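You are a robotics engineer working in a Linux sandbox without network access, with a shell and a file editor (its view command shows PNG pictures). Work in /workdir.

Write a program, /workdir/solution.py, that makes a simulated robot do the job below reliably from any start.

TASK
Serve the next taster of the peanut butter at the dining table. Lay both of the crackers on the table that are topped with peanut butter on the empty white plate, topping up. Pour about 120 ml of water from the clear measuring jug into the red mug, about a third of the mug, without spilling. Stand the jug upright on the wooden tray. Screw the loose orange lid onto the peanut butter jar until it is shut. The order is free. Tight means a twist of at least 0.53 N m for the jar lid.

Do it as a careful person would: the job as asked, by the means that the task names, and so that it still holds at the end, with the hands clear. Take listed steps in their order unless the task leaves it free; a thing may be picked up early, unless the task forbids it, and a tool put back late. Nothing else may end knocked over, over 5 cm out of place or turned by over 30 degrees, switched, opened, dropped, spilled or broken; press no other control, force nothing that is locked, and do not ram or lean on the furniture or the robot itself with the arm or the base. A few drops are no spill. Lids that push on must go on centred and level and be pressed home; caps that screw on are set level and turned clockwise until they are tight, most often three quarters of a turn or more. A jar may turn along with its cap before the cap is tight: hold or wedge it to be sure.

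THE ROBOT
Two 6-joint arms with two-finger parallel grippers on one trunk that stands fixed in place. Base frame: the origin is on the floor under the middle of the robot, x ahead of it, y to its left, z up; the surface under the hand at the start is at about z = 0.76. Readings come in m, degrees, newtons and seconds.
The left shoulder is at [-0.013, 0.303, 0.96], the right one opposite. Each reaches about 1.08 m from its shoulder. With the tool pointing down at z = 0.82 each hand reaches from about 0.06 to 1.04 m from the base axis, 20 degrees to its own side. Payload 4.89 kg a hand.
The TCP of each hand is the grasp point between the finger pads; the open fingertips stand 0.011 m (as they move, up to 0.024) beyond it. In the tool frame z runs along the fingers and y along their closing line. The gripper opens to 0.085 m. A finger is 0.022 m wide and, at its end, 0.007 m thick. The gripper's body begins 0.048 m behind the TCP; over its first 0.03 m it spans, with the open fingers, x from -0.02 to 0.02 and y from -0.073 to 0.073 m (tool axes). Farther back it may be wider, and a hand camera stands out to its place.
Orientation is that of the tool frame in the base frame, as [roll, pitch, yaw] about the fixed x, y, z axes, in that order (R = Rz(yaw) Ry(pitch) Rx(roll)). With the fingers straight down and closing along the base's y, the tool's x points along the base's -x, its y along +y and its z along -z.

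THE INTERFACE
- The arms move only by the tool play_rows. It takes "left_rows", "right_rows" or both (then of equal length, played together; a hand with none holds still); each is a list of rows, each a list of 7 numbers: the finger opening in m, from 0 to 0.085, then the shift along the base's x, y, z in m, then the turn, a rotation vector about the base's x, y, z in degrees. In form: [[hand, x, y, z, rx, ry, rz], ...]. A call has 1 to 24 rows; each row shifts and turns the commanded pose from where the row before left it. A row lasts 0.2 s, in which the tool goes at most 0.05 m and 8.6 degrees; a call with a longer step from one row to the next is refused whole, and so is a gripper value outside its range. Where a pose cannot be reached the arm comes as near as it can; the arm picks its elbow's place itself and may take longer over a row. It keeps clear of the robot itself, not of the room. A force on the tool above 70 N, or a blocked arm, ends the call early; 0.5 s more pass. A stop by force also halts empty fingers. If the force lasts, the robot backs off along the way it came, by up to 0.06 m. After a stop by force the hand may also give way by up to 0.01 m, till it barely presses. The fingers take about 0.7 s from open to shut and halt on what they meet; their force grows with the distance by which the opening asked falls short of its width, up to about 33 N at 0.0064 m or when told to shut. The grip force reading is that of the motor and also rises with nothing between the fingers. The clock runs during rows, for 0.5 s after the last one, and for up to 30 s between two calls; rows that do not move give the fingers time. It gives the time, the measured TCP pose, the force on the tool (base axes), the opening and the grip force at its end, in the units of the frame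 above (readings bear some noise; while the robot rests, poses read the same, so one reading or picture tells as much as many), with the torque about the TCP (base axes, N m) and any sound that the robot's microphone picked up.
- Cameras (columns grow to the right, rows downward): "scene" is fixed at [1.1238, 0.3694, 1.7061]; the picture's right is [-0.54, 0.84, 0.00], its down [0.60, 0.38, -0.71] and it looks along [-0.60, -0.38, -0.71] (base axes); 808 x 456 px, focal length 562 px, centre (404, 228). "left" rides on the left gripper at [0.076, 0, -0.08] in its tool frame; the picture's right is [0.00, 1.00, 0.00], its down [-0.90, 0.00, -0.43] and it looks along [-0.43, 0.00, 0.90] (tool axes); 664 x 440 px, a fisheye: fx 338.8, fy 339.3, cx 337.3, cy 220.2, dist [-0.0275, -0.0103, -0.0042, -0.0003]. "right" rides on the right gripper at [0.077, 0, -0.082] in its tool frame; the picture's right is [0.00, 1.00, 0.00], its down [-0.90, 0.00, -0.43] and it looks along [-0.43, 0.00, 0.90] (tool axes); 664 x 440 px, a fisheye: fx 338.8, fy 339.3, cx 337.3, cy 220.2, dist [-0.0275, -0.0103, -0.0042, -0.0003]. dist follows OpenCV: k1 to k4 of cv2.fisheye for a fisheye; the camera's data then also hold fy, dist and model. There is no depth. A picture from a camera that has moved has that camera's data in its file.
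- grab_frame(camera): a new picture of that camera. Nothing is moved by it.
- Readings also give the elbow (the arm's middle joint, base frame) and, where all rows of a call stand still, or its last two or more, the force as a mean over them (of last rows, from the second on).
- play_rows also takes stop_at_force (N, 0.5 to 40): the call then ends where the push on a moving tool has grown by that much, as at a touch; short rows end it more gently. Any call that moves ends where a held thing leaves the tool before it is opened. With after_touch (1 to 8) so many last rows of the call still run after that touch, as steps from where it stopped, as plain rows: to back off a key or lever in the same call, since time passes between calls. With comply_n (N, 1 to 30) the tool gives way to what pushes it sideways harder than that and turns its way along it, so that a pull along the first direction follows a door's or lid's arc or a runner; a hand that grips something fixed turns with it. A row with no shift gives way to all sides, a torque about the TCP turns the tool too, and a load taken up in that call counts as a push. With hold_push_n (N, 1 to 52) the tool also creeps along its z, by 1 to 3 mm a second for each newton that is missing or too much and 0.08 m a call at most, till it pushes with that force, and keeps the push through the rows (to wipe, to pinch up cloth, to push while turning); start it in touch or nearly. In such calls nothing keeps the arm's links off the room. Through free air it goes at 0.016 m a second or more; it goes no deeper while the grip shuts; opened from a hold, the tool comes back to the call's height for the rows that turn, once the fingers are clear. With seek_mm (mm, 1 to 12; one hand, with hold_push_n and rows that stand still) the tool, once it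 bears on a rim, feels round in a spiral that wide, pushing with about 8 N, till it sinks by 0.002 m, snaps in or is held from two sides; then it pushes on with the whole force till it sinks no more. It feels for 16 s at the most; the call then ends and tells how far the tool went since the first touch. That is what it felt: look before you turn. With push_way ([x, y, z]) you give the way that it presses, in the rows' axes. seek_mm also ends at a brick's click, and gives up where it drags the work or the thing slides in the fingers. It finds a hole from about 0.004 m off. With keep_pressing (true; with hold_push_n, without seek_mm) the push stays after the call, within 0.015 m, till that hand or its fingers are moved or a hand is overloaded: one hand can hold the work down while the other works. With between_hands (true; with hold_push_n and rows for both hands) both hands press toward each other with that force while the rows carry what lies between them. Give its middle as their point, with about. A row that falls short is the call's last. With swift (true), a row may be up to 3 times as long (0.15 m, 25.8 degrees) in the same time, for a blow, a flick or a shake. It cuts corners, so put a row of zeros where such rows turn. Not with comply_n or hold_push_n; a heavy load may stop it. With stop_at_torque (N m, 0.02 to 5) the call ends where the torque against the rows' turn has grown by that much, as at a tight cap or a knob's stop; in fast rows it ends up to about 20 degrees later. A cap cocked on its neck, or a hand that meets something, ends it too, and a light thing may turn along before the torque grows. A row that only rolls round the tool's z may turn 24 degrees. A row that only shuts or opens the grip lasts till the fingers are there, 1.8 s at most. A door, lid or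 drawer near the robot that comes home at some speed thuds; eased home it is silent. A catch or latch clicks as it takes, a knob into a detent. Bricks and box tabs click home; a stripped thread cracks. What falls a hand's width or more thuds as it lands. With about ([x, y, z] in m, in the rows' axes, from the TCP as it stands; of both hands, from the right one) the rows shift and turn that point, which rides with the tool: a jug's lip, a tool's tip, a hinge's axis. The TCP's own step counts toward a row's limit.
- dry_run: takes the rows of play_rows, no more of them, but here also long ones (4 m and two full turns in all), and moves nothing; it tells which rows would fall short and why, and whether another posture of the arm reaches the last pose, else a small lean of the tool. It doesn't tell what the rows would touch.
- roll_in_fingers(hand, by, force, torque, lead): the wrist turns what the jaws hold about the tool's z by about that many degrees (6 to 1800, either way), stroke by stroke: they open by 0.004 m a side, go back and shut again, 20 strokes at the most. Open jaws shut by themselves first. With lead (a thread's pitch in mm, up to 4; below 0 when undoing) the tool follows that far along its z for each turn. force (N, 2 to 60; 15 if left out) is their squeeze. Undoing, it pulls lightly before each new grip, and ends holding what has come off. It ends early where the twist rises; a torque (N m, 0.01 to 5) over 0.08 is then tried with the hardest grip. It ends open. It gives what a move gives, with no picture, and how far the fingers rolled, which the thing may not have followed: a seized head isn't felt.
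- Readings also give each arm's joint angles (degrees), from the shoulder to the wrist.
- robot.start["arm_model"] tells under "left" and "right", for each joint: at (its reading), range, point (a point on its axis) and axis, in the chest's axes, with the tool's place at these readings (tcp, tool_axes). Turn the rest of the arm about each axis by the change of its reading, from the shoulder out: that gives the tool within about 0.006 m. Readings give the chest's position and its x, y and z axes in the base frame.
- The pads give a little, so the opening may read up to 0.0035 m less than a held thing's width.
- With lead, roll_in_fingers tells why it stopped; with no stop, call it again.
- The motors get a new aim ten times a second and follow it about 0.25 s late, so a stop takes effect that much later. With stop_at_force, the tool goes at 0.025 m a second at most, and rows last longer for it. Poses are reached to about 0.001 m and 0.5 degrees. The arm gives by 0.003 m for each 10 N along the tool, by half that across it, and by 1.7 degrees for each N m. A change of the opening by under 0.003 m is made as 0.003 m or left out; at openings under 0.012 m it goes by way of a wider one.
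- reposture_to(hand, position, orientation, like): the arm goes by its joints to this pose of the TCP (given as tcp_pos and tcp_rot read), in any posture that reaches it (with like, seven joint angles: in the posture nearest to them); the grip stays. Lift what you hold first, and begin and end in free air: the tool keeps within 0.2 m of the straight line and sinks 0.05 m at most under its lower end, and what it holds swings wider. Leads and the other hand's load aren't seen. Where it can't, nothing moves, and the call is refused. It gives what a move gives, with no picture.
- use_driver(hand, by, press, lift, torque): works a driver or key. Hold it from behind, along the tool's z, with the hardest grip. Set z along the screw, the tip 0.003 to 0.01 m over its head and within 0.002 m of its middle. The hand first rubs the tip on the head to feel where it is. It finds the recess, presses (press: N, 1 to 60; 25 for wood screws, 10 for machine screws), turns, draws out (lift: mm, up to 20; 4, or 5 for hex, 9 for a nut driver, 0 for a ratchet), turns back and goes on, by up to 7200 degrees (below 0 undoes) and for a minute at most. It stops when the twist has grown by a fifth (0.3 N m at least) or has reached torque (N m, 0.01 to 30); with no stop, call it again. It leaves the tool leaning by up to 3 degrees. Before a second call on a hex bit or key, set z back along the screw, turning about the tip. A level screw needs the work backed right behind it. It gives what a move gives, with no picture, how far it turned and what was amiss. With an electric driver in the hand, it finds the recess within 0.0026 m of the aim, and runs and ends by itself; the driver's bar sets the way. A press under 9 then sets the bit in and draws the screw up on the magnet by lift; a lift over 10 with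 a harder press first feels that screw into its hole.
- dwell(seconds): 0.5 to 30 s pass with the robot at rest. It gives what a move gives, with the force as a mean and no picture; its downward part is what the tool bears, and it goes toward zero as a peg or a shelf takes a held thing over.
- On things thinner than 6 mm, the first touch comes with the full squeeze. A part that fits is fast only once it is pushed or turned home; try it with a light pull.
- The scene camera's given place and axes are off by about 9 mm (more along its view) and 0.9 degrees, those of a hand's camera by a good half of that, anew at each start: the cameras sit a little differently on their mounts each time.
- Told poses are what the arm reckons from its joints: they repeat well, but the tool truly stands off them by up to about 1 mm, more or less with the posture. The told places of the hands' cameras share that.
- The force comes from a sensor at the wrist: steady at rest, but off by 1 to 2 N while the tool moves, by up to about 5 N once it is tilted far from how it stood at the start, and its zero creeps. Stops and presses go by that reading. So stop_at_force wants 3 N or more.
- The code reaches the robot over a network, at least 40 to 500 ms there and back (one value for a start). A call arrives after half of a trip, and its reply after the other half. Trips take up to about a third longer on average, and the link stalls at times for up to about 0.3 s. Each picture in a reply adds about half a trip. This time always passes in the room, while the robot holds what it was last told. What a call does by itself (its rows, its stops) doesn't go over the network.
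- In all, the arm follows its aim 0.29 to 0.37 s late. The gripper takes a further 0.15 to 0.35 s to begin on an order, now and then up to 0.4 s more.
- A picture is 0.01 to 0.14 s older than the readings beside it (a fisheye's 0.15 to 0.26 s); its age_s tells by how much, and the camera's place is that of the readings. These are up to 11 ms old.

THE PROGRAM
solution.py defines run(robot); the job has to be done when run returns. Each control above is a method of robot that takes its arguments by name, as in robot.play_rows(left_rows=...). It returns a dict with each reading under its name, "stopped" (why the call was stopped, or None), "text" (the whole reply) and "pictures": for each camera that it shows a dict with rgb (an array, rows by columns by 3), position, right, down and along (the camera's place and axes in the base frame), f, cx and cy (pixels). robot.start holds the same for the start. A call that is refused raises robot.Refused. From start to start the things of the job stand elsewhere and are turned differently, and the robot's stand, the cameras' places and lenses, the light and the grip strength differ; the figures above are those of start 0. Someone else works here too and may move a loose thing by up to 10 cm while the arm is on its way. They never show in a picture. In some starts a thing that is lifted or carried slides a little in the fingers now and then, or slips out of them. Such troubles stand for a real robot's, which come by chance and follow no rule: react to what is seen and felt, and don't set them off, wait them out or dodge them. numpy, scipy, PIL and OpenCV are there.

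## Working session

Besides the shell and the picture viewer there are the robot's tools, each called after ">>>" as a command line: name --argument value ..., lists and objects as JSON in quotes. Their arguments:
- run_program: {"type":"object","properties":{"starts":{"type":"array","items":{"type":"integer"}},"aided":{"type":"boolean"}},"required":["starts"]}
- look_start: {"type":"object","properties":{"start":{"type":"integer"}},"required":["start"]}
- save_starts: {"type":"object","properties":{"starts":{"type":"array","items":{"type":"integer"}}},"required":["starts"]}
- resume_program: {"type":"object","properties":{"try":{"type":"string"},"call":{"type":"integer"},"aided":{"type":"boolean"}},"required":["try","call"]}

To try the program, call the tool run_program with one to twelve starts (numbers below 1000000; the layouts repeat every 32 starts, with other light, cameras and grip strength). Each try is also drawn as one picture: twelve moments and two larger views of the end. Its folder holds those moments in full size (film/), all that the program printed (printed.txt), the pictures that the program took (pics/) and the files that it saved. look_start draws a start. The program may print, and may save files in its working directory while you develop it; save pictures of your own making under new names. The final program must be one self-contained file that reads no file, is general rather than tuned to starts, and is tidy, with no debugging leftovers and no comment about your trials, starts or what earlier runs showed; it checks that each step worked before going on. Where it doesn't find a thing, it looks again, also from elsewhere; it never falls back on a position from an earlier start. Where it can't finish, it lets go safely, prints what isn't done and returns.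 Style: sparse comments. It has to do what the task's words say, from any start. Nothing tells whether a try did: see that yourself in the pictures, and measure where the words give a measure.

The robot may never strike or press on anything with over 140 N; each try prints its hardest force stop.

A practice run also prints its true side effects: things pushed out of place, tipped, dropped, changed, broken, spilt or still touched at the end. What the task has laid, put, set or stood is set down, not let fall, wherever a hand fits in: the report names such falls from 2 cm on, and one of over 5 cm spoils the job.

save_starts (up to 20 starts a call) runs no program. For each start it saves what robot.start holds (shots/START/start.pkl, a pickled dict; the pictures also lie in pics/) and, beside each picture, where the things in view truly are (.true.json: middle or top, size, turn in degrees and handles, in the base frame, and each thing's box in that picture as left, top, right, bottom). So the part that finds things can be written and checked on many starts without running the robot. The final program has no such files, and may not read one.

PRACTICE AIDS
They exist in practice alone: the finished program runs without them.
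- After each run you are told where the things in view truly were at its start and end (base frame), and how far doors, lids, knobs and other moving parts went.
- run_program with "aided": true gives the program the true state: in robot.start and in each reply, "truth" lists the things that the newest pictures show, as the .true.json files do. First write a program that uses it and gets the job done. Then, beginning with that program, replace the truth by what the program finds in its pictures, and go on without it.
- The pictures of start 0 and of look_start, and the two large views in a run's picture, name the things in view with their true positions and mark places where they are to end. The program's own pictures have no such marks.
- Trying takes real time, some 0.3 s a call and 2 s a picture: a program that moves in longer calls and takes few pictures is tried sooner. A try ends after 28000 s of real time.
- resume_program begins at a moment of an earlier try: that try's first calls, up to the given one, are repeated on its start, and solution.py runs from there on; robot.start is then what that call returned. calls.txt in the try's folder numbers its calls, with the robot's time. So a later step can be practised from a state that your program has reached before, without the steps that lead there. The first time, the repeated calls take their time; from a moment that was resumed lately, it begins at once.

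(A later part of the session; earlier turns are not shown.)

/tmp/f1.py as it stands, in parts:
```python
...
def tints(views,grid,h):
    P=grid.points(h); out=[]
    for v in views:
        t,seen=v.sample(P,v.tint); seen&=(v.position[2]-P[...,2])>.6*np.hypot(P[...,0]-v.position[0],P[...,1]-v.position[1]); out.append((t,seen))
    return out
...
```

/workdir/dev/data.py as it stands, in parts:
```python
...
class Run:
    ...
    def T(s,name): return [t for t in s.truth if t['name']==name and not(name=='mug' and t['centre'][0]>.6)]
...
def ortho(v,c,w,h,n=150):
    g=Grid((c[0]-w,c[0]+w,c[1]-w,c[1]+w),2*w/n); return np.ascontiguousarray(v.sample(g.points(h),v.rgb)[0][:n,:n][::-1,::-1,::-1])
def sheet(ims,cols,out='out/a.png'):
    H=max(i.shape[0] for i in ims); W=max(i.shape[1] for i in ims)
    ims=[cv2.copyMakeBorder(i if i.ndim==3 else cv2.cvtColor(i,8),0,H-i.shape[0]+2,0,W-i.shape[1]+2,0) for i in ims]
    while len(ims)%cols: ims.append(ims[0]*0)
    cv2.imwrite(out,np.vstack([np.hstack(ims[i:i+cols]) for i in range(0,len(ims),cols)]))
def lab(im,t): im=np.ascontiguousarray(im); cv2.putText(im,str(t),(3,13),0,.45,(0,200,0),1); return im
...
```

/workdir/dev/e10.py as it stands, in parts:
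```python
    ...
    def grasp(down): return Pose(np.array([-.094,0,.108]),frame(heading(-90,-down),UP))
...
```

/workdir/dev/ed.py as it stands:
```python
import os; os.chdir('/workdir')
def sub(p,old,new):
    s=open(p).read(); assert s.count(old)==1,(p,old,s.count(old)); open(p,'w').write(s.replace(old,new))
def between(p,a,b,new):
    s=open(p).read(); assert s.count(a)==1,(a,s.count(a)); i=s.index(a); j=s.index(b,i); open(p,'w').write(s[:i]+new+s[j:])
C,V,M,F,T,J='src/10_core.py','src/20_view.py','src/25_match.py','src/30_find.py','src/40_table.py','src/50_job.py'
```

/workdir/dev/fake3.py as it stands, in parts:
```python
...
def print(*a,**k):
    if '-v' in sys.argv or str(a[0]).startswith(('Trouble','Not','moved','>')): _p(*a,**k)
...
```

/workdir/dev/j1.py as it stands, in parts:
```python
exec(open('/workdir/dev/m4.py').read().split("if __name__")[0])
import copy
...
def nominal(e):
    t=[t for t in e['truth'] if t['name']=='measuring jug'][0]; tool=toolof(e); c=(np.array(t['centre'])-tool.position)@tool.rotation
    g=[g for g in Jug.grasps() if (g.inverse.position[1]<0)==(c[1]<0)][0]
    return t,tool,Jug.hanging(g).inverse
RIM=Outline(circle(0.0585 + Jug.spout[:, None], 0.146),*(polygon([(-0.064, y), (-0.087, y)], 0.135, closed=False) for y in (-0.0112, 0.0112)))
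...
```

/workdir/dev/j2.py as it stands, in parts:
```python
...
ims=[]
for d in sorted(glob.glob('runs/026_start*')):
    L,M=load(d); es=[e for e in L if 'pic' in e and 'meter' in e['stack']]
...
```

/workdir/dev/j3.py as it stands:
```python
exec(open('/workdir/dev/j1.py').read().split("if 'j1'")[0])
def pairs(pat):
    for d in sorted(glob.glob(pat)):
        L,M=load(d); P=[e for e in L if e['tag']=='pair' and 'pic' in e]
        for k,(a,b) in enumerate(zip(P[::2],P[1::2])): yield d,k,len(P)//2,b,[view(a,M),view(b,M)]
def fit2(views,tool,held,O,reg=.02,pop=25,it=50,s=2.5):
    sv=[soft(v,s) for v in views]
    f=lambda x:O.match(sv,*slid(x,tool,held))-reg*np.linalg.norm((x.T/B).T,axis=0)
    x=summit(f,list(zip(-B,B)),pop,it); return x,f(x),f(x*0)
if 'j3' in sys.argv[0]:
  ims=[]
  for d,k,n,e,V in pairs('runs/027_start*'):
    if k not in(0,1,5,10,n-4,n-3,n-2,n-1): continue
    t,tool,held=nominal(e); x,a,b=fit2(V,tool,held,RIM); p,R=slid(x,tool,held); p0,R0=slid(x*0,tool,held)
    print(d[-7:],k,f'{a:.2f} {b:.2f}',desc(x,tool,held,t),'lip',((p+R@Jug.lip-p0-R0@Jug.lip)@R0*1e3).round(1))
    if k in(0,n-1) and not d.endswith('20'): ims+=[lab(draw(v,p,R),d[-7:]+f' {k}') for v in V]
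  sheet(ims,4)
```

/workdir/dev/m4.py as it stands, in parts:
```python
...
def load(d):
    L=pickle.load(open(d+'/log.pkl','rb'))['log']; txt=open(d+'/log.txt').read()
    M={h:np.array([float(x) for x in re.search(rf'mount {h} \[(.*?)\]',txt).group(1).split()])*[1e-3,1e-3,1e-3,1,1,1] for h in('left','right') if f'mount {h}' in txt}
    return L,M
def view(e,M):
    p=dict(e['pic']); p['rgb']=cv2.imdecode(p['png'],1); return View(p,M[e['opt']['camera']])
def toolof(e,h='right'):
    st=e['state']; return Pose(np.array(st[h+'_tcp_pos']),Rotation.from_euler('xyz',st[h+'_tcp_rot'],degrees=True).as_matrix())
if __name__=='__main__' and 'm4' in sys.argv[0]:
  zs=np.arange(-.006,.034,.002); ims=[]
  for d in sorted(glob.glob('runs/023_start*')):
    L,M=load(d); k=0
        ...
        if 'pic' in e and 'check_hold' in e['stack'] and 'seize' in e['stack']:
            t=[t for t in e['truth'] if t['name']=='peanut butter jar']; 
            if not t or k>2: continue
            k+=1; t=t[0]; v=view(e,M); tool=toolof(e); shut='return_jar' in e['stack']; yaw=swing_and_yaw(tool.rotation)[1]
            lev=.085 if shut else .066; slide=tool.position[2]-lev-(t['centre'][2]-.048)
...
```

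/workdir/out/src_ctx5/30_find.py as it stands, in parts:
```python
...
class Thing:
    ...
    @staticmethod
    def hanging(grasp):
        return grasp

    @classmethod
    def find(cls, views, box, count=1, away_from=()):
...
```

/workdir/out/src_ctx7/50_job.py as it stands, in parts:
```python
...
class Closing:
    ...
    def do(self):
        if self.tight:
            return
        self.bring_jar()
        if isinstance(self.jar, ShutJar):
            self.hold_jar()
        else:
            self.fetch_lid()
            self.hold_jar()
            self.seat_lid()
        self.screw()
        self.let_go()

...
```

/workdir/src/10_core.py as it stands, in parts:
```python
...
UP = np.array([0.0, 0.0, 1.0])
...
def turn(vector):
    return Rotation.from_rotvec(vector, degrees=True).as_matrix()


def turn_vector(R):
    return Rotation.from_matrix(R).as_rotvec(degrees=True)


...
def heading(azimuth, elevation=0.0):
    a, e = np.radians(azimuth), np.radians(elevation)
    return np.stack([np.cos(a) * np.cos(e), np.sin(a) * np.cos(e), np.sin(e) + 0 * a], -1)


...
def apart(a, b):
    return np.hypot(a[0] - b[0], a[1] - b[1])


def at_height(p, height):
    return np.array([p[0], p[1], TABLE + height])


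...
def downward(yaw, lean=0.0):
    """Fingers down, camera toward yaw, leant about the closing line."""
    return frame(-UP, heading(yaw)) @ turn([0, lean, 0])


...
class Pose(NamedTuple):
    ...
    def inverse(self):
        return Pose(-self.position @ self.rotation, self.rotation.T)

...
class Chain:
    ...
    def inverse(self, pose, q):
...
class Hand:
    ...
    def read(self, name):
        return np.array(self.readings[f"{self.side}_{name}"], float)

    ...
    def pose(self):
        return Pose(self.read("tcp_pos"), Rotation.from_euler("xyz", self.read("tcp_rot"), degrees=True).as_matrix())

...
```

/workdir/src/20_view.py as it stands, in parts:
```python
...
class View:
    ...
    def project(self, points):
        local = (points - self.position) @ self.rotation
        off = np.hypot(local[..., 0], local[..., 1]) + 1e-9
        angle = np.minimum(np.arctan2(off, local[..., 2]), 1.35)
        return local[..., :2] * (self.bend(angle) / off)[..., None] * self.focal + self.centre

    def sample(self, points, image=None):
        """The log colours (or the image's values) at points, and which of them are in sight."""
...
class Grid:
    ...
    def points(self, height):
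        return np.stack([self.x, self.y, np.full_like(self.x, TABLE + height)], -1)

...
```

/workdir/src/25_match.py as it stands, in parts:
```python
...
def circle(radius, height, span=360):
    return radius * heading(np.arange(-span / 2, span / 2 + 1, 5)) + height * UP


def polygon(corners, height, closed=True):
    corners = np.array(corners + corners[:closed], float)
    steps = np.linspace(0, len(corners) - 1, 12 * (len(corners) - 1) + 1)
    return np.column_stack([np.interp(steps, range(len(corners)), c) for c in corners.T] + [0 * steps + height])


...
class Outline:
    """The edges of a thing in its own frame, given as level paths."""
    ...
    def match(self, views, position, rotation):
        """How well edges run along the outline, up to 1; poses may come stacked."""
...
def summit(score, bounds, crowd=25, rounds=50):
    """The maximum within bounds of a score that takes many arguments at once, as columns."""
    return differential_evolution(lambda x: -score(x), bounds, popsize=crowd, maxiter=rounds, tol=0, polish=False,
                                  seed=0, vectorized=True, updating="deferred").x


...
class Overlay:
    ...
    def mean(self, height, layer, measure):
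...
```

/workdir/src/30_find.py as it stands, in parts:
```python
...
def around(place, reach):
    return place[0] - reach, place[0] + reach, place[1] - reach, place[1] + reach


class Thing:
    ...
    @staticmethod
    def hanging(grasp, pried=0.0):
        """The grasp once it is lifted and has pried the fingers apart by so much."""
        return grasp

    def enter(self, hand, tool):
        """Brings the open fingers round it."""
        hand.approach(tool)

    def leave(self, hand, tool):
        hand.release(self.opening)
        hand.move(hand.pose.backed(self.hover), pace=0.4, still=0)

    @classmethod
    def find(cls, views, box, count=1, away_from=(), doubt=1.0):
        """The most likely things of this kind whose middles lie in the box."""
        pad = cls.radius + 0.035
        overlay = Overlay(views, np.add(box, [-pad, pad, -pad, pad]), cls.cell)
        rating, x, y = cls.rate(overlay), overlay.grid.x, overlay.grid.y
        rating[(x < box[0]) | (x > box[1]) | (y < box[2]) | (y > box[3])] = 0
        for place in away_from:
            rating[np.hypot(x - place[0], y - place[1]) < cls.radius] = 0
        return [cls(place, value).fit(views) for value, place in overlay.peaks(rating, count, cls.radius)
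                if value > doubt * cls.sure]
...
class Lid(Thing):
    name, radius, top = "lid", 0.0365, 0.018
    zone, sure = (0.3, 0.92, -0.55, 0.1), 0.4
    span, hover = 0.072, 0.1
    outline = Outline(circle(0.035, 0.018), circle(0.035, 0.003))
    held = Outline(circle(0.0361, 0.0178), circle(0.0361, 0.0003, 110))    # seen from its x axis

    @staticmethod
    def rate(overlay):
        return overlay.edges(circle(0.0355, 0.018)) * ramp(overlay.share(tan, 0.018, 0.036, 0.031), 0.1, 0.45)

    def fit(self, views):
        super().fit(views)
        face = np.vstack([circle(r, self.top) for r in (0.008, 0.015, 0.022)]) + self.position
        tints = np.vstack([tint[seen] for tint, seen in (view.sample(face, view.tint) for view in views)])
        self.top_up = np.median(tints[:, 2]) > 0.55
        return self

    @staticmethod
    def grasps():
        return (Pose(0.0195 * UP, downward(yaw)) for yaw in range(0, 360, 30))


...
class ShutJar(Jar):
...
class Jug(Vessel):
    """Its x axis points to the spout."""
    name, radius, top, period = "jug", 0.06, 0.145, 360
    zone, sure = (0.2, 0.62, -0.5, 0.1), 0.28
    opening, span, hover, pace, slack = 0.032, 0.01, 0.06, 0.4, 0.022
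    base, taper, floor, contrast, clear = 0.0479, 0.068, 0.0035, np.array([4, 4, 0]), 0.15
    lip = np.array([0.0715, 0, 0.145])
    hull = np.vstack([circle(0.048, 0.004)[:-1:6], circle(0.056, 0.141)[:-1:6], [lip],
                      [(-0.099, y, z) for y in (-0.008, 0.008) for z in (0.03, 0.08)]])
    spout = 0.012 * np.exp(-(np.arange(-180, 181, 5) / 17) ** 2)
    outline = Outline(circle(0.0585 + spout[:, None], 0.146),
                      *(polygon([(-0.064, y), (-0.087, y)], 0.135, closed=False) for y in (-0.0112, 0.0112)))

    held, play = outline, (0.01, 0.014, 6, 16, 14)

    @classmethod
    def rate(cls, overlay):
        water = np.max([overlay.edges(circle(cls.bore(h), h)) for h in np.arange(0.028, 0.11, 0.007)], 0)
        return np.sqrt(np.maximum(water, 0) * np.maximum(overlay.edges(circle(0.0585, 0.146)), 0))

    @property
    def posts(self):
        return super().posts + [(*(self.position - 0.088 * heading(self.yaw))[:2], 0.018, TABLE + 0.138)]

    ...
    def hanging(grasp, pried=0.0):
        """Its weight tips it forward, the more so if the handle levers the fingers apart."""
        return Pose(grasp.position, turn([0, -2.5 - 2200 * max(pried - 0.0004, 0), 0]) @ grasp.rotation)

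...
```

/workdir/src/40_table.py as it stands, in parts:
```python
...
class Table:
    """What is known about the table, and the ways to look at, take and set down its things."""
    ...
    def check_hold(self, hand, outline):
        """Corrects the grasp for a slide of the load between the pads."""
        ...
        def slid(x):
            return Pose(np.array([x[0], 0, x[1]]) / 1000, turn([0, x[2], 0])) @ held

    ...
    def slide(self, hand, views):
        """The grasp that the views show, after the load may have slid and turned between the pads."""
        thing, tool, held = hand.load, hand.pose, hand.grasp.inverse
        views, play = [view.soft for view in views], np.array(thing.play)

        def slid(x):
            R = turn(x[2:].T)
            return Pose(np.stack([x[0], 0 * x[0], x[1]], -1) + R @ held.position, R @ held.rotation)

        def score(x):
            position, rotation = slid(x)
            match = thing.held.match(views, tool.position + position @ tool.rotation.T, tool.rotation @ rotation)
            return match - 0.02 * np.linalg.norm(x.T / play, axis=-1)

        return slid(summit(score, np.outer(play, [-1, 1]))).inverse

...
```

```bash
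cd /workdir && cat > dev/j5.py <<'E'
exec(open('/workdir/dev/j3.py').read().split("if 'j3'")[0])
D=[(d,k,n,e,V) for d,k,n,e,V in pairs('runs/027_start*') if k in(0,1,4,8,12,14,n-3,n-1)]
def mk(bow,near=False):
    a=np.radians(np.linspace(0,75,8)); hz,bx,bz=.1364,-.082,.0135
    H=[np.vstack([[(x,y,hz) for x in np.linspace(-.064,bx+.002,10)],np.c_[bx-bz*np.sin(a),0*a+y,hz-bz*(1-np.cos(a))]]) for y in(-.0112,.0112)] if bow else [polygon([(-0.064, y), (-0.084, y)], 0.1364, closed=False) for y in (-0.0112, 0.0112)]
    return Outline(circle(.0587+Jug.spout[:,None]*.85,.146),*H)
rng=np.random.default_rng(0)
for name,O,kw in (('old',RIM,{}),('line',mk(0),{}),('bow',mk(1),{}),('bow big',mk(1),dict(pop=40,it=70)),('line big',mk(0),dict(pop=40,it=70)),('line big reg.01',mk(0),dict(pop=40,it=70,reg=.01)),('line big s3.5',mk(0),dict(pop=40,it=70,s=3.5,reg=.01))):
  for amp in (0,1):
    rng=np.random.default_rng(0); E=[]; t0=time.time()
    for d,k,n,e,V in D:
        t,tool,held=nominal(e); true=Pose(*slid(np.array([-.7,-3.8,1.5,-4,-.8])*d.endswith('t3'),Pose(np.zeros(3),np.eye(3)),held))
        off=amp*rng.uniform(-1,1,5)*[5,7,3,11,7]; prior=Pose(*slid(off,Pose(np.zeros(3),np.eye(3)),true))
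        x,a,b=fit2(V,tool,prior,O,**kw); est=Pose(*slid(x,Pose(np.zeros(3),np.eye(3)),prior)); D_=true.inverse@est
        E.append(np.r_[(D_.position+D_.rotation@Jug.lip-Jug.lip)*1e3,turn_vector(D_.rotation)])
    E=np.array(E); print(name,amp,'rms',np.sqrt((E**2).mean(0)).round(1),'max',np.abs(E).max(0).round(1),round((time.time()-t0)/len(D),2))
E
time python3 dev/j5.py
```

```text
old 0 rms [0.8 2.3 1.8 0.8 1.1 1.1] max [2.  4.4 4.1 2.  2.7 2.7] 0.45
old 1 rms [0.9 2.9 2.2 1.2 1.3 1.8] max [2.3 7.9 5.2 2.7 3.2 6.5] 0.44
line 0 rms [0.7 2.1 1.7 0.8 0.9 0.9] max [2.8 4.7 4.  1.9 3.8 2.2] 0.42
line 1 rms [1.  2.6 2.4 1.6 1.3 1.3] max [3.2 4.8 5.4 5.9 4.  2.9] 0.44
bow 0 rms [0.4 2.1 1.4 0.7 0.5 0.9] max [0.9 4.3 3.  1.9 1.2 1.6] 0.48
bow 1 rms [0.7 2.5 1.9 1.2 1.  1.1] max [2.8 4.8 5.  2.9 3.7 2.3] 0.44
bow big 0 rms [0.4 2.1 1.5 0.7 0.5 0.9] max [1.  4.2 3.6 1.7 1.3 1.6] 0.95
bow big 1 rms [0.7 2.5 1.9 1.3 1.  1.1] max [2.7 4.5 4.4 3.2 3.6 2.1] 0.89
line big 0 rms [0.5 2.1 1.8 0.8 0.7 0.8] max [1.  4.2 3.6 1.8 1.3 1.3] 0.83
line big 1 rms [0.8 2.7 2.2 1.2 1.1 1.3] max [3.1 4.8 5.1 2.7 4.1 3. ] 0.86
line big reg.01 0 rms [0.9 2.5 2.  1.  1.2 1.1] max [3.1 5.  4.2 2.3 4.  2.6] 0.86
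line big reg.01 1 rms [0.9 2.7 2.1 1.2 1.3 1.3] max [3.1 5.2 4.8 2.5 4.1 2.6] 0.87
line big s3.5 0 rms [0.9 2.1 2.4 1.  1.2 1. ] max [3.  4.3 5.3 2.  4.  2. ] 0.9
line big s3.5 1 rms [1.  2.5 2.7 1.7 1.4 1.3] max [3.  4.4 5.2 6.8 4.  2.3] 0.86
real	5m13.387s
user	5m1.592s
sys	0m2.878s
```

```bash
cd /workdir && grep meter runs/027_start9/log.txt | tail -7; grep meter runs/027_start3/log.txt | tail -5; cat > /tmp/a.py <<'E'
exec(open('/workdir/dev/m4.py').read().split("if __name__")[0])
ims=[]
for d in sorted(glob.glob('runs/026_start*'))+sorted(glob.glob('runs/023_start*')):
    L,M=load(d); k=0
    for e in L:
        if 'pic' not in e or 'confirm' not in e['stack']: continue
        if 'fetch_lid' in e['stack']: nm,h='jar lid',.018
        elif 'return_jar' in e['stack']: nm,h='peanut butter jar',.099
        else: continue
        t=[t for t in e['truth'] if t['name']==nm]
        if not t or k>2: continue
        k+=1; v=view(e,M); c=at_height(t[0]['centre'],0)
        face=np.vstack([circle(r,h) for r in (.008,.015,.022)])+c; T,s=v.sample(face,v.tint); T=T[s]
        r=ShutJar.find([v],around(c,.03),doubt=0) if h>.05 else []
        print(d[-7:],e['n'],nm[:6],'bright',np.percentile(T[:,0],[10,50,90]).round(2),'gb',np.percentile(T[:,2],[10,50,90]).round(2),'gb+b',np.percentile(T[:,2]+T[:,0],[10,50,90]).round(2),[round(x.rating,2) for x in r])
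        ims.append(lab(ortho(v,c,.05,h,110),e['n']))
sheet(ims,12)
E
python3 /tmp/a.py
```

```text
 130  204.8 meter 58.9895 71.9929 0.3422 1.0151 0.0096
 135  208.1 meter 59.3798 80.5463 0.6167 1.9117 0.0096
 140  211.5 meter 59.6798 87.4308 0.5774 2.3042 0.0096
 145  214.8 meter 59.9798 101.3114 0.5399 3.0993 0.0096
 150  218.2 meter 60.2798 103.0569 0.4873 2.3323 0.0096
 155  221.5 meter 60.5798 110.9408 0.5227 1.4372 0.0096
 160  224.8 meter 60.8798 117.1054 0.5775 2.1286 0.0096
 132  211.3 meter 58.8235 92.6186 0.6719 1.2628 0.0101
 137  215.5 meter 59.1235 102.1839 0.5898 1.4831 0.0101
 142  219.6 meter 59.4235 104.8048 0.6968 1.4682 0.0101
 147  223.7 meter 59.7235 111.8197 0.7032 1.1751 0.0101
 152  227.9 meter 60.0235 117.9884 0.5661 1.5884 0.0101
start13 166 jar li bright [-0.89 -0.53 -0.29] gb [0.08 0.12 0.22] gb+b [-0.77 -0.38 -0.21] []
start13 342 peanut bright [-0.35  0.12  0.15] gb [0.05 0.08 0.25] gb+b [-0.08  0.17  0.23] [0.77]
start13 345 peanut bright [-0.61 -0.42 -0.09] gb [0.1  0.36 0.61] gb+b [-0.06 -0.04  0.03] [0.74]
start14 162 jar li bright [-0.91 -0.41 -0.3 ] gb [0.1  0.14 0.27] gb+b [-0.63 -0.27 -0.19] []
start14 344 peanut bright [-1.62 -1.06 -0.97] gb [1.45 1.55 1.78] gb+b [0.12 0.45 0.52] [0.73]
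start14 356 peanut bright [-0.72 -0.56 -0.24] gb [0.24 0.74 1.05] gb+b [-0.02  0.2   0.37] [0.75]
start19 182 jar li bright [-0.91 -0.37 -0.26] gb [0.09 0.13 0.27] gb+b [-0.61 -0.24 -0.16] []
start19 347 peanut bright [-1.68 -1.39 -0.95] gb [1.41 1.56 1.69] gb+b [-0.04  0.17  0.46] [0.76]
start19 361 peanut bright [-1.86 -1.17 -0.69] gb [0.78 1.03 1.66] gb+b [-0.46 -0.14  0.32] [0.77]
_start2 162 jar li bright [-0.88 -0.56 -0.33] gb [0.09 0.13 0.25] gb+b [-0.77 -0.38 -0.23] []
_start2 337 peanut bright [-0.31  0.14  0.23] gb [0.05 0.1  0.28] gb+b [-0.01  0.19  0.33] [0.74]
_start2 340 peanut bright [-0.59 -0.4  -0.09] gb [0.12 0.4  0.65] gb+b [-0.02  0.01  0.09] [0.73]
_start3 157 jar li bright [-0.85 -0.44 -0.33] gb [0.1  0.14 0.28] gb+b [-0.56 -0.28 -0.21] []
_start3 349 peanut bright [-1.43 -0.8  -0.69] gb [0.9  1.2  1.43] gb+b [-0.06  0.33  0.48] [0.74]
_start3 361 peanut bright [-2.04 -1.02 -0.88] gb [1.48 1.55 1.68] gb+b [-0.41  0.53  0.63] [0.76]
_start8 155 jar li bright [-1.07 -0.45 -0.32] gb [0.11 0.15 0.32] gb+b [-0.69 -0.3  -0.2 ] []
_start8 316 peanut bright [-1.59 -1.33 -1.  ] gb [1.47 1.63 1.85] gb+b [0.15 0.36 0.53] [0.74]
_start8 330 peanut bright [-1.73 -1.63 -1.45] gb [1.58 1.78 2.03] gb+b [0.07 0.19 0.31] [0.73]
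_start0 221 jar li bright [-0.57 -0.23 -0.04] gb [0.03 0.05 0.08] gb+b [-0.49 -0.18 -0.02] []
_start0 347 peanut bright [-0.68 -0.56 -0.22] gb [0.18 0.68 0.98] gb+b [-0.03  0.12  0.3 ] [0.76]
_start0 361 peanut bright [-1.88 -1.5  -0.9 ] gb [1.43 1.7  1.94] gb+b [0.01 0.21 0.53] [0.75]
_start1 188 jar li bright [-0.62 -0.23 -0.05] gb [0.01 0.02 0.06] gb+b [-0.57 -0.2  -0.04] []
_start1 318 peanut bright [-0.36  0.07  0.12] gb [0.05 0.09 0.27] gb+b [-0.09  0.12  0.22] [0.77]
_start1 321 peanut bright [-0.58 -0.37 -0.01] gb [0.07 0.3  0.57] gb+b [-0.07 -0.04  0.05] [0.74]
start10 204 jar li bright [-1.11 -0.43 -0.31] gb [0.07 0.12 0.27] gb+b [-0.76 -0.31 -0.22] []
start10 315 peanut bright [-0.29  0.06  0.06] gb [0.04 0.04 0.23] gb+b [-0.04  0.1   0.1 ] [0.77]
start10 318 peanut bright [-0.34 -0.06  0.1 ] gb [0.06 0.09 0.29] gb+b [-0.06  0.03  0.17] [0.74]
_start5 188 jar li bright [-0.56 -0.15 -0.01] gb [0.02 0.03 0.07] gb+b [-0.5  -0.12  0.01] []
_start5 303 peanut bright [-0.7  -0.44  0.14] gb [0.08 0.38 0.75] gb+b [-0.06 -0.01  0.2 ] [0.76]
_start5 317 peanut bright [-0.73 -0.45  0.13] gb [0.08 0.39 0.79] gb+b [-0.06 -0.    0.19] [0.77]
```

View /workdir/out/a.png

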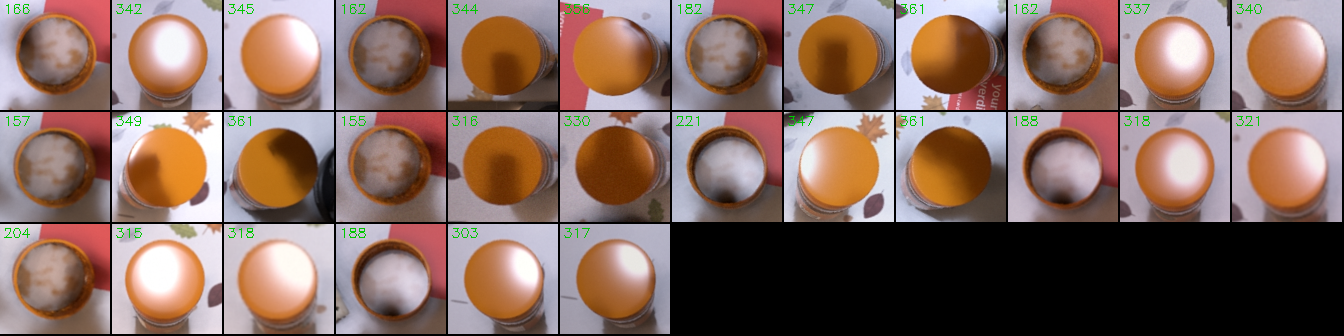

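```bash
cd /workdir && cat > /tmp/a.py <<'E'
exec(open('/workdir/dev/m4.py').read().split("if __name__")[0])
R={}
for d in sorted(glob.glob('runs/026_start*'))+sorted(glob.glob('runs/023_start*')):
    L,M=load(d)
    for e in L:
        if 'pic' not in e: continue
        if 'fetch_lid' in e['stack'] and 'confirm' in e['stack'] or 'survey' in e['stack']: nm,h='jar lid',0
        elif 'return_jar' in e['stack']: nm,h='peanut butter jar',.081
        else: continue
        t=[t for t in e['truth'] if t['name']==nm]
        if not t: continue
        v=view(e,M); c=at_height(t[0]['centre'],0); o=v.position-c
        if o[2]-h<1.2*np.hypot(*o[:2]): continue
        for rs in ((.008,.015,.022),(.015,.022,.027),(.022,.027)):
          for z in (.018,.01,.004):
            T,s=v.sample(np.vstack([circle(r,h+z) for r in rs])+c,v.tint); T=T[s]
            if len(T)<100: continue
            for k in (1.3,2,3): R.setdefault((rs,z,k),[[],[]])[h>0].append(np.median(k*T[:,2]+T[:,0]))
for k,(a,b) in R.items(): print(k,len(a),len(b),'down',np.percentile(a,[50,95,100]).round(2),'up',np.percentile(b,[0,5,50]).round(2))
E
python3 /tmp/a.py
```

```text
((0.008, 0.015, 0.022), 0.018, 1.3) 86 80 down [-0.19 -0.06 -0.03] up [-0.01  0.04  0.18]
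((0.008, 0.015, 0.022), 0.018, 2) 86 80 down [-0.11  0.    0.04] up [0.13 0.16 0.38]
((0.008, 0.015, 0.022), 0.018, 3) 86 80 down [0.   0.09 0.14] up [0.19 0.28 0.75]
((0.008, 0.015, 0.022), 0.01, 1.3) 86 80 down [-0.18 -0.05 -0.03] up [-0.01  0.04  0.14]
((0.008, 0.015, 0.022), 0.01, 2) 86 80 down [-0.1   0.01  0.03] up [0.12 0.17 0.39]
((0.008, 0.015, 0.022), 0.01, 3) 86 80 down [0.01 0.1  0.13] up [0.19 0.29 0.78]
((0.008, 0.015, 0.022), 0.004, 1.3) 86 80 down [-0.18 -0.05 -0.02] up [-0.07  0.02  0.12]
((0.008, 0.015, 0.022), 0.004, 2) 86 80 down [-0.1   0.01  0.04] up [0.12 0.17 0.4 ]
((0.008, 0.015, 0.022), 0.004, 3) 86 80 down [0.01 0.1  0.14] up [0.19 0.3  0.8 ]
((0.015, 0.022, 0.027), 0.018, 1.3) 86 80 down [-0.26 -0.13 -0.09] up [-0.11  0.04  0.14]
((0.015, 0.022, 0.027), 0.018, 2) 86 80 down [-0.17 -0.05 -0.02] up [0.14 0.16 0.45]
((0.015, 0.022, 0.027), 0.018, 3) 86 80 down [-0.05  0.05  0.08] up [0.22 0.29 0.9 ]
((0.015, 0.022, 0.027), 0.01, 1.3) 86 80 down [-0.25 -0.11 -0.06] up [-0.12  0.04  0.13]
((0.015, 0.022, 0.027), 0.01, 2) 86 80 down [-0.16 -0.05 -0.03] up [0.14 0.17 0.45]
((0.015, 0.022, 0.027), 0.01, 3) 86 80 down [-0.05  0.04  0.08] up [0.23 0.3  0.9 ]
((0.015, 0.022, 0.027), 0.004, 1.3) 86 80 down [-0.24 -0.09 -0.05] up [-0.16  0.03  0.13]
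((0.015, 0.022, 0.027), 0.004, 2) 86 80 down [-0.15 -0.03 -0.01] up [0.14 0.17 0.47]
((0.015, 0.022, 0.027), 0.004, 3) 86 80 down [-0.04  0.06  0.09] up [0.23 0.31 0.94]
((0.022, 0.027), 0.018, 1.3) 86 80 down [-0.31 -0.2  -0.12] up [-0.23 -0.09  0.15]
((0.022, 0.027), 0.018, 2) 86 80 down [-0.21 -0.11 -0.08] up [0.14 0.18 0.48]
((0.022, 0.027), 0.018, 3) 86 80 down [-0.09  0.01  0.05] up [0.23 0.31 0.99]
((0.022, 0.027), 0.01, 1.3) 86 80 down [-0.29 -0.16 -0.11] up [-0.21 -0.07  0.15]
((0.022, 0.027), 0.01, 2) 86 80 down [-0.21 -0.1  -0.07] up [0.14 0.18 0.48]
((0.022, 0.027), 0.01, 3) 86 80 down [-0.1  -0.01  0.02] up [0.23 0.33 0.98]
((0.022, 0.027), 0.004, 1.3) 86 80 down [-0.27 -0.13 -0.1 ] up [-0.25 -0.11  0.14]
((0.022, 0.027), 0.004, 2) 86 80 down [-0.19 -0.07 -0.04] up [0.15 0.2  0.5 ]
((0.022, 0.027), 0.004, 3) 86 80 down [-0.08  0.02  0.06] up [0.23 0.38 1.02]
```

```bash
cd /workdir && cat > /tmp/e.py <<'E'
exec(open('/workdir/dev/ed.py').read())
sub(F,'''        face = np.vstack([circle(r, self.top) for r in (0.008, 0.015, 0.022)]) + self.position
''','''        face = np.vstack([circle(r, self.top) for r in (0.022, 0.027)]) + self.position
''')
sub(F,'''        self.top_up = np.median(tints[:, 2]) > 0.55
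''','''        self.top_up = np.median(tints @ [1, 0, 3]) > 0.13     # orange, or else bright with glare
''')
sub(F,'''    held, play = outline, (0.01, 0.014, 6, 16, 14)

''','')
between(F,'''    spout = 0.012 * np.exp''','''    @classmethod
    def rate(cls, overlay):
        water''','''    rim = circle(0.0586 + 0.011 * np.exp(-(np.arange(-180, 181, 5)[:, None] / 17) ** 2), 0.146)
    bow = np.vstack([np.linspace((-0.064, 0, 0.1364), (-0.08, 0, 0.1364), 10),
                     (-0.082, 0, 0.1229) + 0.0135 * heading(180, np.linspace(90, 15, 8))])
    outline = held = Outline(rim, bow - (0, 0.0112, 0), bow + (0, 0.0112, 0))
    play = (0.01, 0.014, 6, 16, 14)

''')
sub(F,'''    held = Outline(circle(0.0361, 0.0178), circle(0.0361, 0.0003, 110))    # seen from its x axis
''','''    held = Outline(circle(0.0361, 0.0178), circle(0.0361, 0.0003, 110))    # seen from its x axis
    play = (0.012, 0.012, 0.1, 12, 0.1)
''')
sub(F,'''    def hanging(grasp, pried=0.0):
        """The grasp once it is lifted and has pried the fingers apart by so much."""
''','''    def hanging(grasp):
        """The grasp once it is lifted."""
''')
sub(F,'''    def hanging(grasp, pried=0.0):
        """Its weight tips it forward, the more so if the handle levers the fingers apart."""
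        return Pose(grasp.position, turn([0, -2.5 - 2200 * max(pried - 0.0004, 0), 0]) @ grasp.rotation)
''','''    def hanging(grasp):
        """Its weight tips it forward a little."""
        return Pose(grasp.position, turn([0, -2.5, 0]) @ grasp.rotation)
''')
E
python3 /tmp/e.py; cat > /tmp/a.py <<'E'
exec(open('/workdir/dev/m4.py').read().split("if __name__")[0])
exec(open('/workdir/src/40_table.py').read())
class H: pass
rng=np.random.default_rng(0); I=Pose(np.zeros(3),np.eye(3)); E=[]
for d in sorted(glob.glob('runs/026_start*'))+sorted(glob.glob('runs/023_start*')):
    L,M=load(d)
    for e in L:
        if 'pic' not in e or 'check_hold' not in e['stack'] or 'seize' in e['stack']: continue
        side=e['opt']['camera']; v=view(e,M); h=H(); h.load=Lid(np.zeros(3)); h.pose=toolof(e,side); h.look=lambda:v
        g0=Pose((.0195 if side=='right' else .0185)*UP,downward(0)); h.grasp=g0
        Table.check_hold(None,h,Lid.held); old=h.grasp; s=''
        for amp in (0,1):
            h.grasp=old@Pose(amp*rng.uniform(-1,1,3)*[.006,0,.005],turn([0,amp*rng.uniform(-8,8),0])) if amp else g0
            new=Table.slide(None,h,[v]); D=old@new.inverse; s+=f'  {(D.position*1e3).round(1)} {turn_vector(D.rotation)[1]:.1f}'
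        D=g0@old.inverse; print(d[-7:],side,'old',(D.position*1e3).round(1),turn_vector(D.rotation)[1].round(1),'| new-old',s)
E
python3 /tmp/a.py
```

```text
start13 right old [-0.9  0.  -0.7] -0.9 | new-old   [ 0.4 -0.   1. ] -0.7  [0.7 0.  1.3] -1.2
start13 left old [ 0.5  0.  -0.8] -1.5 | new-old   [-0.4  0.  -0.4] 0.3  [-0.6 -0.  -0.6] 0.5
start14 right old [-1.3  0.  -1. ] 0.1 | new-old   [ 0.1 -0.   0.5] -0.2  [ 0.2 -0.   0.6] -0.5
start14 left old [ 0.1  0.  -2.7] -2.4 | new-old   [-0.   0.   0.1] -0.1  [ 0.  -0.   0.1] -0.2
start19 right old [-1.3  0.   0.7] -1.6 | new-old   [-0.2 -0.  -0.1] 0.4  [-0.2  0.  -0.1] 0.3
start19 left old [-1.4  0.  -1.7] -2.4 | new-old   [ 0.1 -0.   0.1] -0.2  [0.1 0.  0.1] -0.1
_start2 right old [-0.5  0.  -0. ] -0.0 | new-old   [0.  0.  0.2] -0.4  [ 0.1 -0.   0.4] -0.5
_start2 left old [0.9 0.  0. ] -3.0 | new-old   [-0.3  0.  -0.1] -0.3  [ 0.2 -0.   0.4] -1.0
_start3 right old [-0.5  0.  -2.6] -0.9 | new-old   [ 0.1 -0.   1. ] 0.4  [0.2 0.  1.1] 0.0
_start3 left old [ -2.5   0.  -10.4] -8.4 | new-old   [0.4 0.  3.3] 4.8  [ 0.1  0.  -0.1] 0.2
_start8 right old [-1.   0.   0.6] -0.9 | new-old   [0.  0.  0.5] -0.1  [ 0.4 -0.   0.9] -0.7
_start8 left old [ 1.   0.  -1.3] -1.0 | new-old   [-0.1  0.  -0.2] -0.0  [-0.5 -0.  -0.8] 0.6
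_start0 right old [-1.2  0.  -1.4] -0.1 | new-old   [1.2 0.  2.2] -0.8  [1.6 0.  2.6] -1.6
_start0 left old [-0.   0.   0.2] -0.6 | new-old   [ 0.2 -0.   0.1] -1.0  [ 0.3 -0.   0.4] -2.1
_start1 right old [-2.1  0.  -1. ] -0.4 | new-old   [-0.1  0.   0.1] -0.3  [ -2.1   0.  -13.8] -10.4
_start1 left old [-1.3  0.  -3.8] 2.6 | new-old   [ 0.6 -0.   1. ] -1.1  [-0.  -0.   0.2] -0.2
start10 right old [-2.8  0.  -3.5] -0.0 | new-old   [ 1.6 -0.   3.2] -1.5  [1.3 0.  2.7] -1.1
start10 left old [ 1.6  0.  -2.2] -5.3 | new-old   [-1.7 -0.  -2. ] 3.1  [-2.  -0.  -2.2] 3.4
_start5 right old [0.3 0.  1.3] -1.8 | new-old   [ 0.1  0.  -0. ] -0.3  [ 0.3 -0.   0. ] -0.7
_start5 left old [ 0.1  0.  -1.2] -0.1 | new-old   [0.4 0.  0.8] -0.4  [0.6 0.  1. ] -0.6
```

```bash
cd /workdir && sed -i 's/views, play = \[view.soft for view in views\], np.array(thing.play)/play = np.array(thing.play)/' src/40_table.py && python3 /tmp/a.py
```

```text
start13 right old [-0.9  0.  -0.7] -0.9 | new-old   [0.1 0.  0.1] -0.1  [-0.   0.  -0.2] -0.3
start13 left old [ 0.5  0.  -0.8] -1.5 | new-old   [-0. -0. -0.] -0.0  [-0.  -0.  -0.1] -0.1
start14 right old [-1.3  0.  -1. ] 0.1 | new-old   [0.1 0.  0.2] -0.2  [ 0.1 -0.   0.2] -0.3
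start14 left old [ 0.1  0.  -2.7] -2.4 | new-old   [-0.1  0.  -0.1] -0.0  [-0.   0.  -0.1] -0.1
start19 right old [-1.3  0.   0.7] -1.6 | new-old   [-0.1 -0.  -0.1] 0.0  [-0.  -0.  -0.1] -0.1
start19 left old [-1.4  0.  -1.7] -2.4 | new-old   [ 0.1 -0.   0.1] -0.1  [ 0.1 -0.   0.1] -0.0
_start2 right old [-0.5  0.  -0. ] -0.0 | new-old   [-0.  -0.  -0.1] 0.1  [-0.1 -0.  -0. ] 0.0
_start2 left old [0.9 0.  0. ] -3.0 | new-old   [-0.  0. -0.] 0.0  [ 0.  -0.   0.1] -0.0
_start3 right old [-0.5  0.  -2.6] -0.9 | new-old   [ 0.  0. -0.] 0.1  [ 0.  0. -0.] 0.1
_start3 left old [ -2.5   0.  -10.4] -8.4 | new-old   [ 2.6 -0.   5.8] 2.6  [0.1 0.  0.1] -0.1
_start8 right old [-1.   0.   0.6] -0.9 | new-old   [-0.1  0.  -0.1] 0.1  [0. 0. 0.] -0.1
_start8 left old [ 1.   0.  -1.3] -1.0 | new-old   [0.1 0.  0.1] -0.0  [-0.1  0.  -0.1] -0.0
_start0 right old [-1.2  0.  -1.4] -0.1 | new-old   [-0. -0.  0.] 0.2  [ 1.1 -0.   2.2] -0.3
_start0 left old [-0.   0.   0.2] -0.6 | new-old   [-0.1 -0.  -0.1] 0.1  [ 0.   0.  -0.1] -0.2
_start1 right old [-2.1  0.  -1. ] -0.4 | new-old   [-0.  0.  0.] 0.1  [ 0. -0.  0.] -0.0
_start1 left old [-1.3  0.  -3.8] 2.6 | new-old   [-0.1 -0.  -0.1] 0.1  [-0.2 -0.  -0.3] 0.3
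start10 right old [-2.8  0.  -3.5] -0.0 | new-old   [0.9 0.  1.1] -0.6  [-0.1  0.  -0.1] 0.1
start10 left old [ 1.6  0.  -2.2] -5.3 | new-old   [-1.8 -0.  -2.1] 3.4  [-1.8 -0.  -2. ] 3.2
_start5 right old [0.3 0.  1.3] -1.8 | new-old   [0. 0. 0.] -0.2  [ 0.1 -0.   0. ] -0.3
_start5 left old [ 0.1  0.  -1.2] -0.1 | new-old   [ 2.2 -0.   3.7] -5.1  [ 2.2 -0.   3.7] -5.1
```

```bash
cd /workdir && cat >> /tmp/a.py <<'E'
        t=[t for t in e['truth'] if t['name']=='jar lid']
        h.grasp=g0; Lid.play=(.012,.016,.1,14,.1); summit.__defaults__=(40,80); big=Table.slide(None,h,[v]); Lid.play=(.012,.012,.1,12,.1); summit.__defaults__=(25,50); new=Table.slide(None,h,[v])
        for nm,g in (('old',old),('new',new),('big',big)):
            P=h.pose@g.inverse; c=P.position+P.rotation@[0,0,.009]
            if side=='left': print('      ',nm,round(Lid.held.match([v],*P),3),((c-t[0]['centre'])@P.rotation*1e3).round(1),round(np.degrees(np.arccos(P.rotation[2,2])),1),t[0]['tilt'])
E
python3 /tmp/a.py | grep -v right | cut -c1-80
```

```text
start13 left old [ 0.5  0.  -0.8] -1.5 | new-old   [-0. -0. -0.] -0.0  [-0.  -0.
       old 0.902 [ 0.2 -0.3  0.3] 1.4 1
       new 0.903 [ 0.1 -0.3  0.3] 1.4 1
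       big 0.903 [ 0.2 -0.3  0.4] 1.4 1
start14 left old [ 0.1  0.  -2.7] -2.4 | new-old   [-0.1  0.  -0.1] -0.0  [-0.  
       old 0.823 [-0.2 -0.4 -0.7] 2.6 2
       new 0.823 [-0.3 -0.4 -0.8] 2.6 2
       big 0.823 [-0.3 -0.4 -0.8] 2.6 2
start19 left old [-1.4  0.  -1.7] -2.4 | new-old   [ 0.1 -0.   0.1] -0.1  [ 0.1 
       old 0.874 [-1.4 -1.  -0.1] 2.3 2
       new 0.875 [-1.3 -1.   0. ] 2.4 2
       big 0.875 [-1.3 -1.   0. ] 2.3 2
_start2 left old [0.9 0.  0. ] -3.0 | new-old   [-0.  0. -0.] 0.0  [ 0.  -0.   0
       old 0.866 [-0.  -0.3  1. ] 3.1 2
       new 0.866 [-0.1 -0.3  1. ] 3.0 2
       big 0.866 [-0.  -0.3  1. ] 3.0 2
_start3 left old [ -2.5   0.  -10.4] -8.4 | new-old   [ 2.6 -0.   5.8] 2.6  [0.1
       old 0.643 [-2.9 -0.4 -5.4] 8.2 1
       new 0.639 [ 0.  -0.4  0.4] 5.7 1
       big 0.647 [-4.8 -0.4 -9.4] 2.5 1
_start8 left old [ 1.   0.  -1.3] -1.0 | new-old   [0.1 0.  0.1] -0.0  [-0.1  0.
       old 0.885 [-0.3  0.1  0.4] 0.7 1
       new 0.885 [-0.3  0.1  0.5] 0.7 1
       big 0.885 [-0.3  0.1  0.3] 0.7 1
_start0 left old [-0.   0.   0.2] -0.6 | new-old   [-0.1 -0.  -0.1] 0.1  [ 0.   
       old 0.877 [-0.2 -0.8  0.9] 0.4 0
       new 0.877 [-0.2 -0.8  0.8] 0.3 0
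       big 0.878 [-0.2 -0.8  0.8] 0.4 0
_start1 left old [-1.3  0.  -3.8] 2.6 | new-old   [-0.1 -0.  -0.1] 0.1  [-0.2 -0
       old 0.896 [-0.4  0.2 -0.6] 2.7 2
       new 0.896 [-0.4  0.2 -0.7] 2.8 2
       big 0.897 [-0.4  0.2 -0.7] 2.8 2
start10 left old [ 1.6  0.  -2.2] -5.3 | new-old   [-1.8 -0.  -2.1] 3.4  [-1.8 -
       old 0.845 [1.7 0.1 3. ] 5.3 1
       new 0.915 [0.3 0.1 0.9] 1.9 1
       big 0.915 [0.4 0.1 0.9] 2.0 1
_start5 left old [ 0.1  0.  -1.2] -0.1 | new-old   [ 2.2 -0.   3.7] -5.1  [ 2.2 
       old 0.82 [-0.1  0.5 -2.1] 0.1 2
       new 0.851 [1.4 0.5 1.5] 5.1 2
       big 0.851 [1.5 0.5 1.5] 5.1 2
```

```bash
cd /workdir && grep -n "lid\|Trouble" runs/026_start3/log.txt | head -20; cat > /tmp/b.py <<'E'
exec(open('/workdir/dev/m4.py').read().split("if __name__")[0])
ims=[]
for d in ('runs/026_start3','runs/023_start5','runs/026_start8'):
    L,M=load(d)
    for e in L:
        if 'pic' not in e or 'check_hold' not in e['stack'] or 'seize' in e['stack'] or e['opt']['camera']!='left': continue
        v=view(e,M); t=[t for t in e['truth'] if t['name']=='jar lid'][0]; tool=toolof(e,'left')
        print(t,((np.array(t['centre'])-tool.position)@tool.rotation*1e3).round(1))
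        R=tool.rotation@downward(0).T; p=np.array(t['centre'])-.009*UP
        im=cv2.resize(np.ascontiguousarray(v.rgb[200:,150:530,::-1]),None,fx=2,fy=2)
        for u in (v.project(Lid.held.points@R.T+p)-[150,200])*2: cv2.circle(im,(int(u[0]),int(u[1])),1,(0,255,0),-1)
        ims.append(im)
sheet(ims,3)
E
python3 /tmp/b.py
```

```text
8:  39   68.8 seek lid [ 0.5981 -0.256 ] 0.89 err [-0.9  0. ] 
41: 157  300.0 update lid [ 0.5976 -0.2559] off 0.0005 rating 0.74 err [-1.4  0.1] 
42: 162  313.2 took lid right yaw 60 lean 0 w 0.0728 h 0.049
43: 167  327.1 hold lid right [-0.7  0.   2.6] [0.  0.7 0. ]
46: 190  374.5 hold lid left [-5.2  0.  10.7] [0.  8.4 0. ]
47: 193  381.8 feel lid True h 0.1094 foot 0.0811
48: 193  381.8 lid touch -0.0029
86: 317  611.0 Trouble: the cracker slipped out of the right hand
{'name': 'jar lid', 'centre': [0.472, -0.182, 0.945], 'size': [0.073, 0.073, 0.018], 'yaw': 120.0, 'tilt': 1, 'foot_top_z': [0.935, 0.954]} [-1.7 -0.4 14.2]
{'name': 'jar lid', 'centre': [0.468, -0.189, 0.952], 'size': [0.073, 0.073, 0.018], 'yaw': -90.0, 'tilt': 2, 'foot_top_z': [0.941, 0.962]} [0.2 0.5 8.6]
{'name': 'jar lid', 'centre': [0.472, -0.183, 0.949], 'size': [0.073, 0.073, 0.018], 'yaw': 120.0, 'tilt': 1, 'foot_top_z': [0.939, 0.958]} [ 1.1  0.1 11.2]
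```

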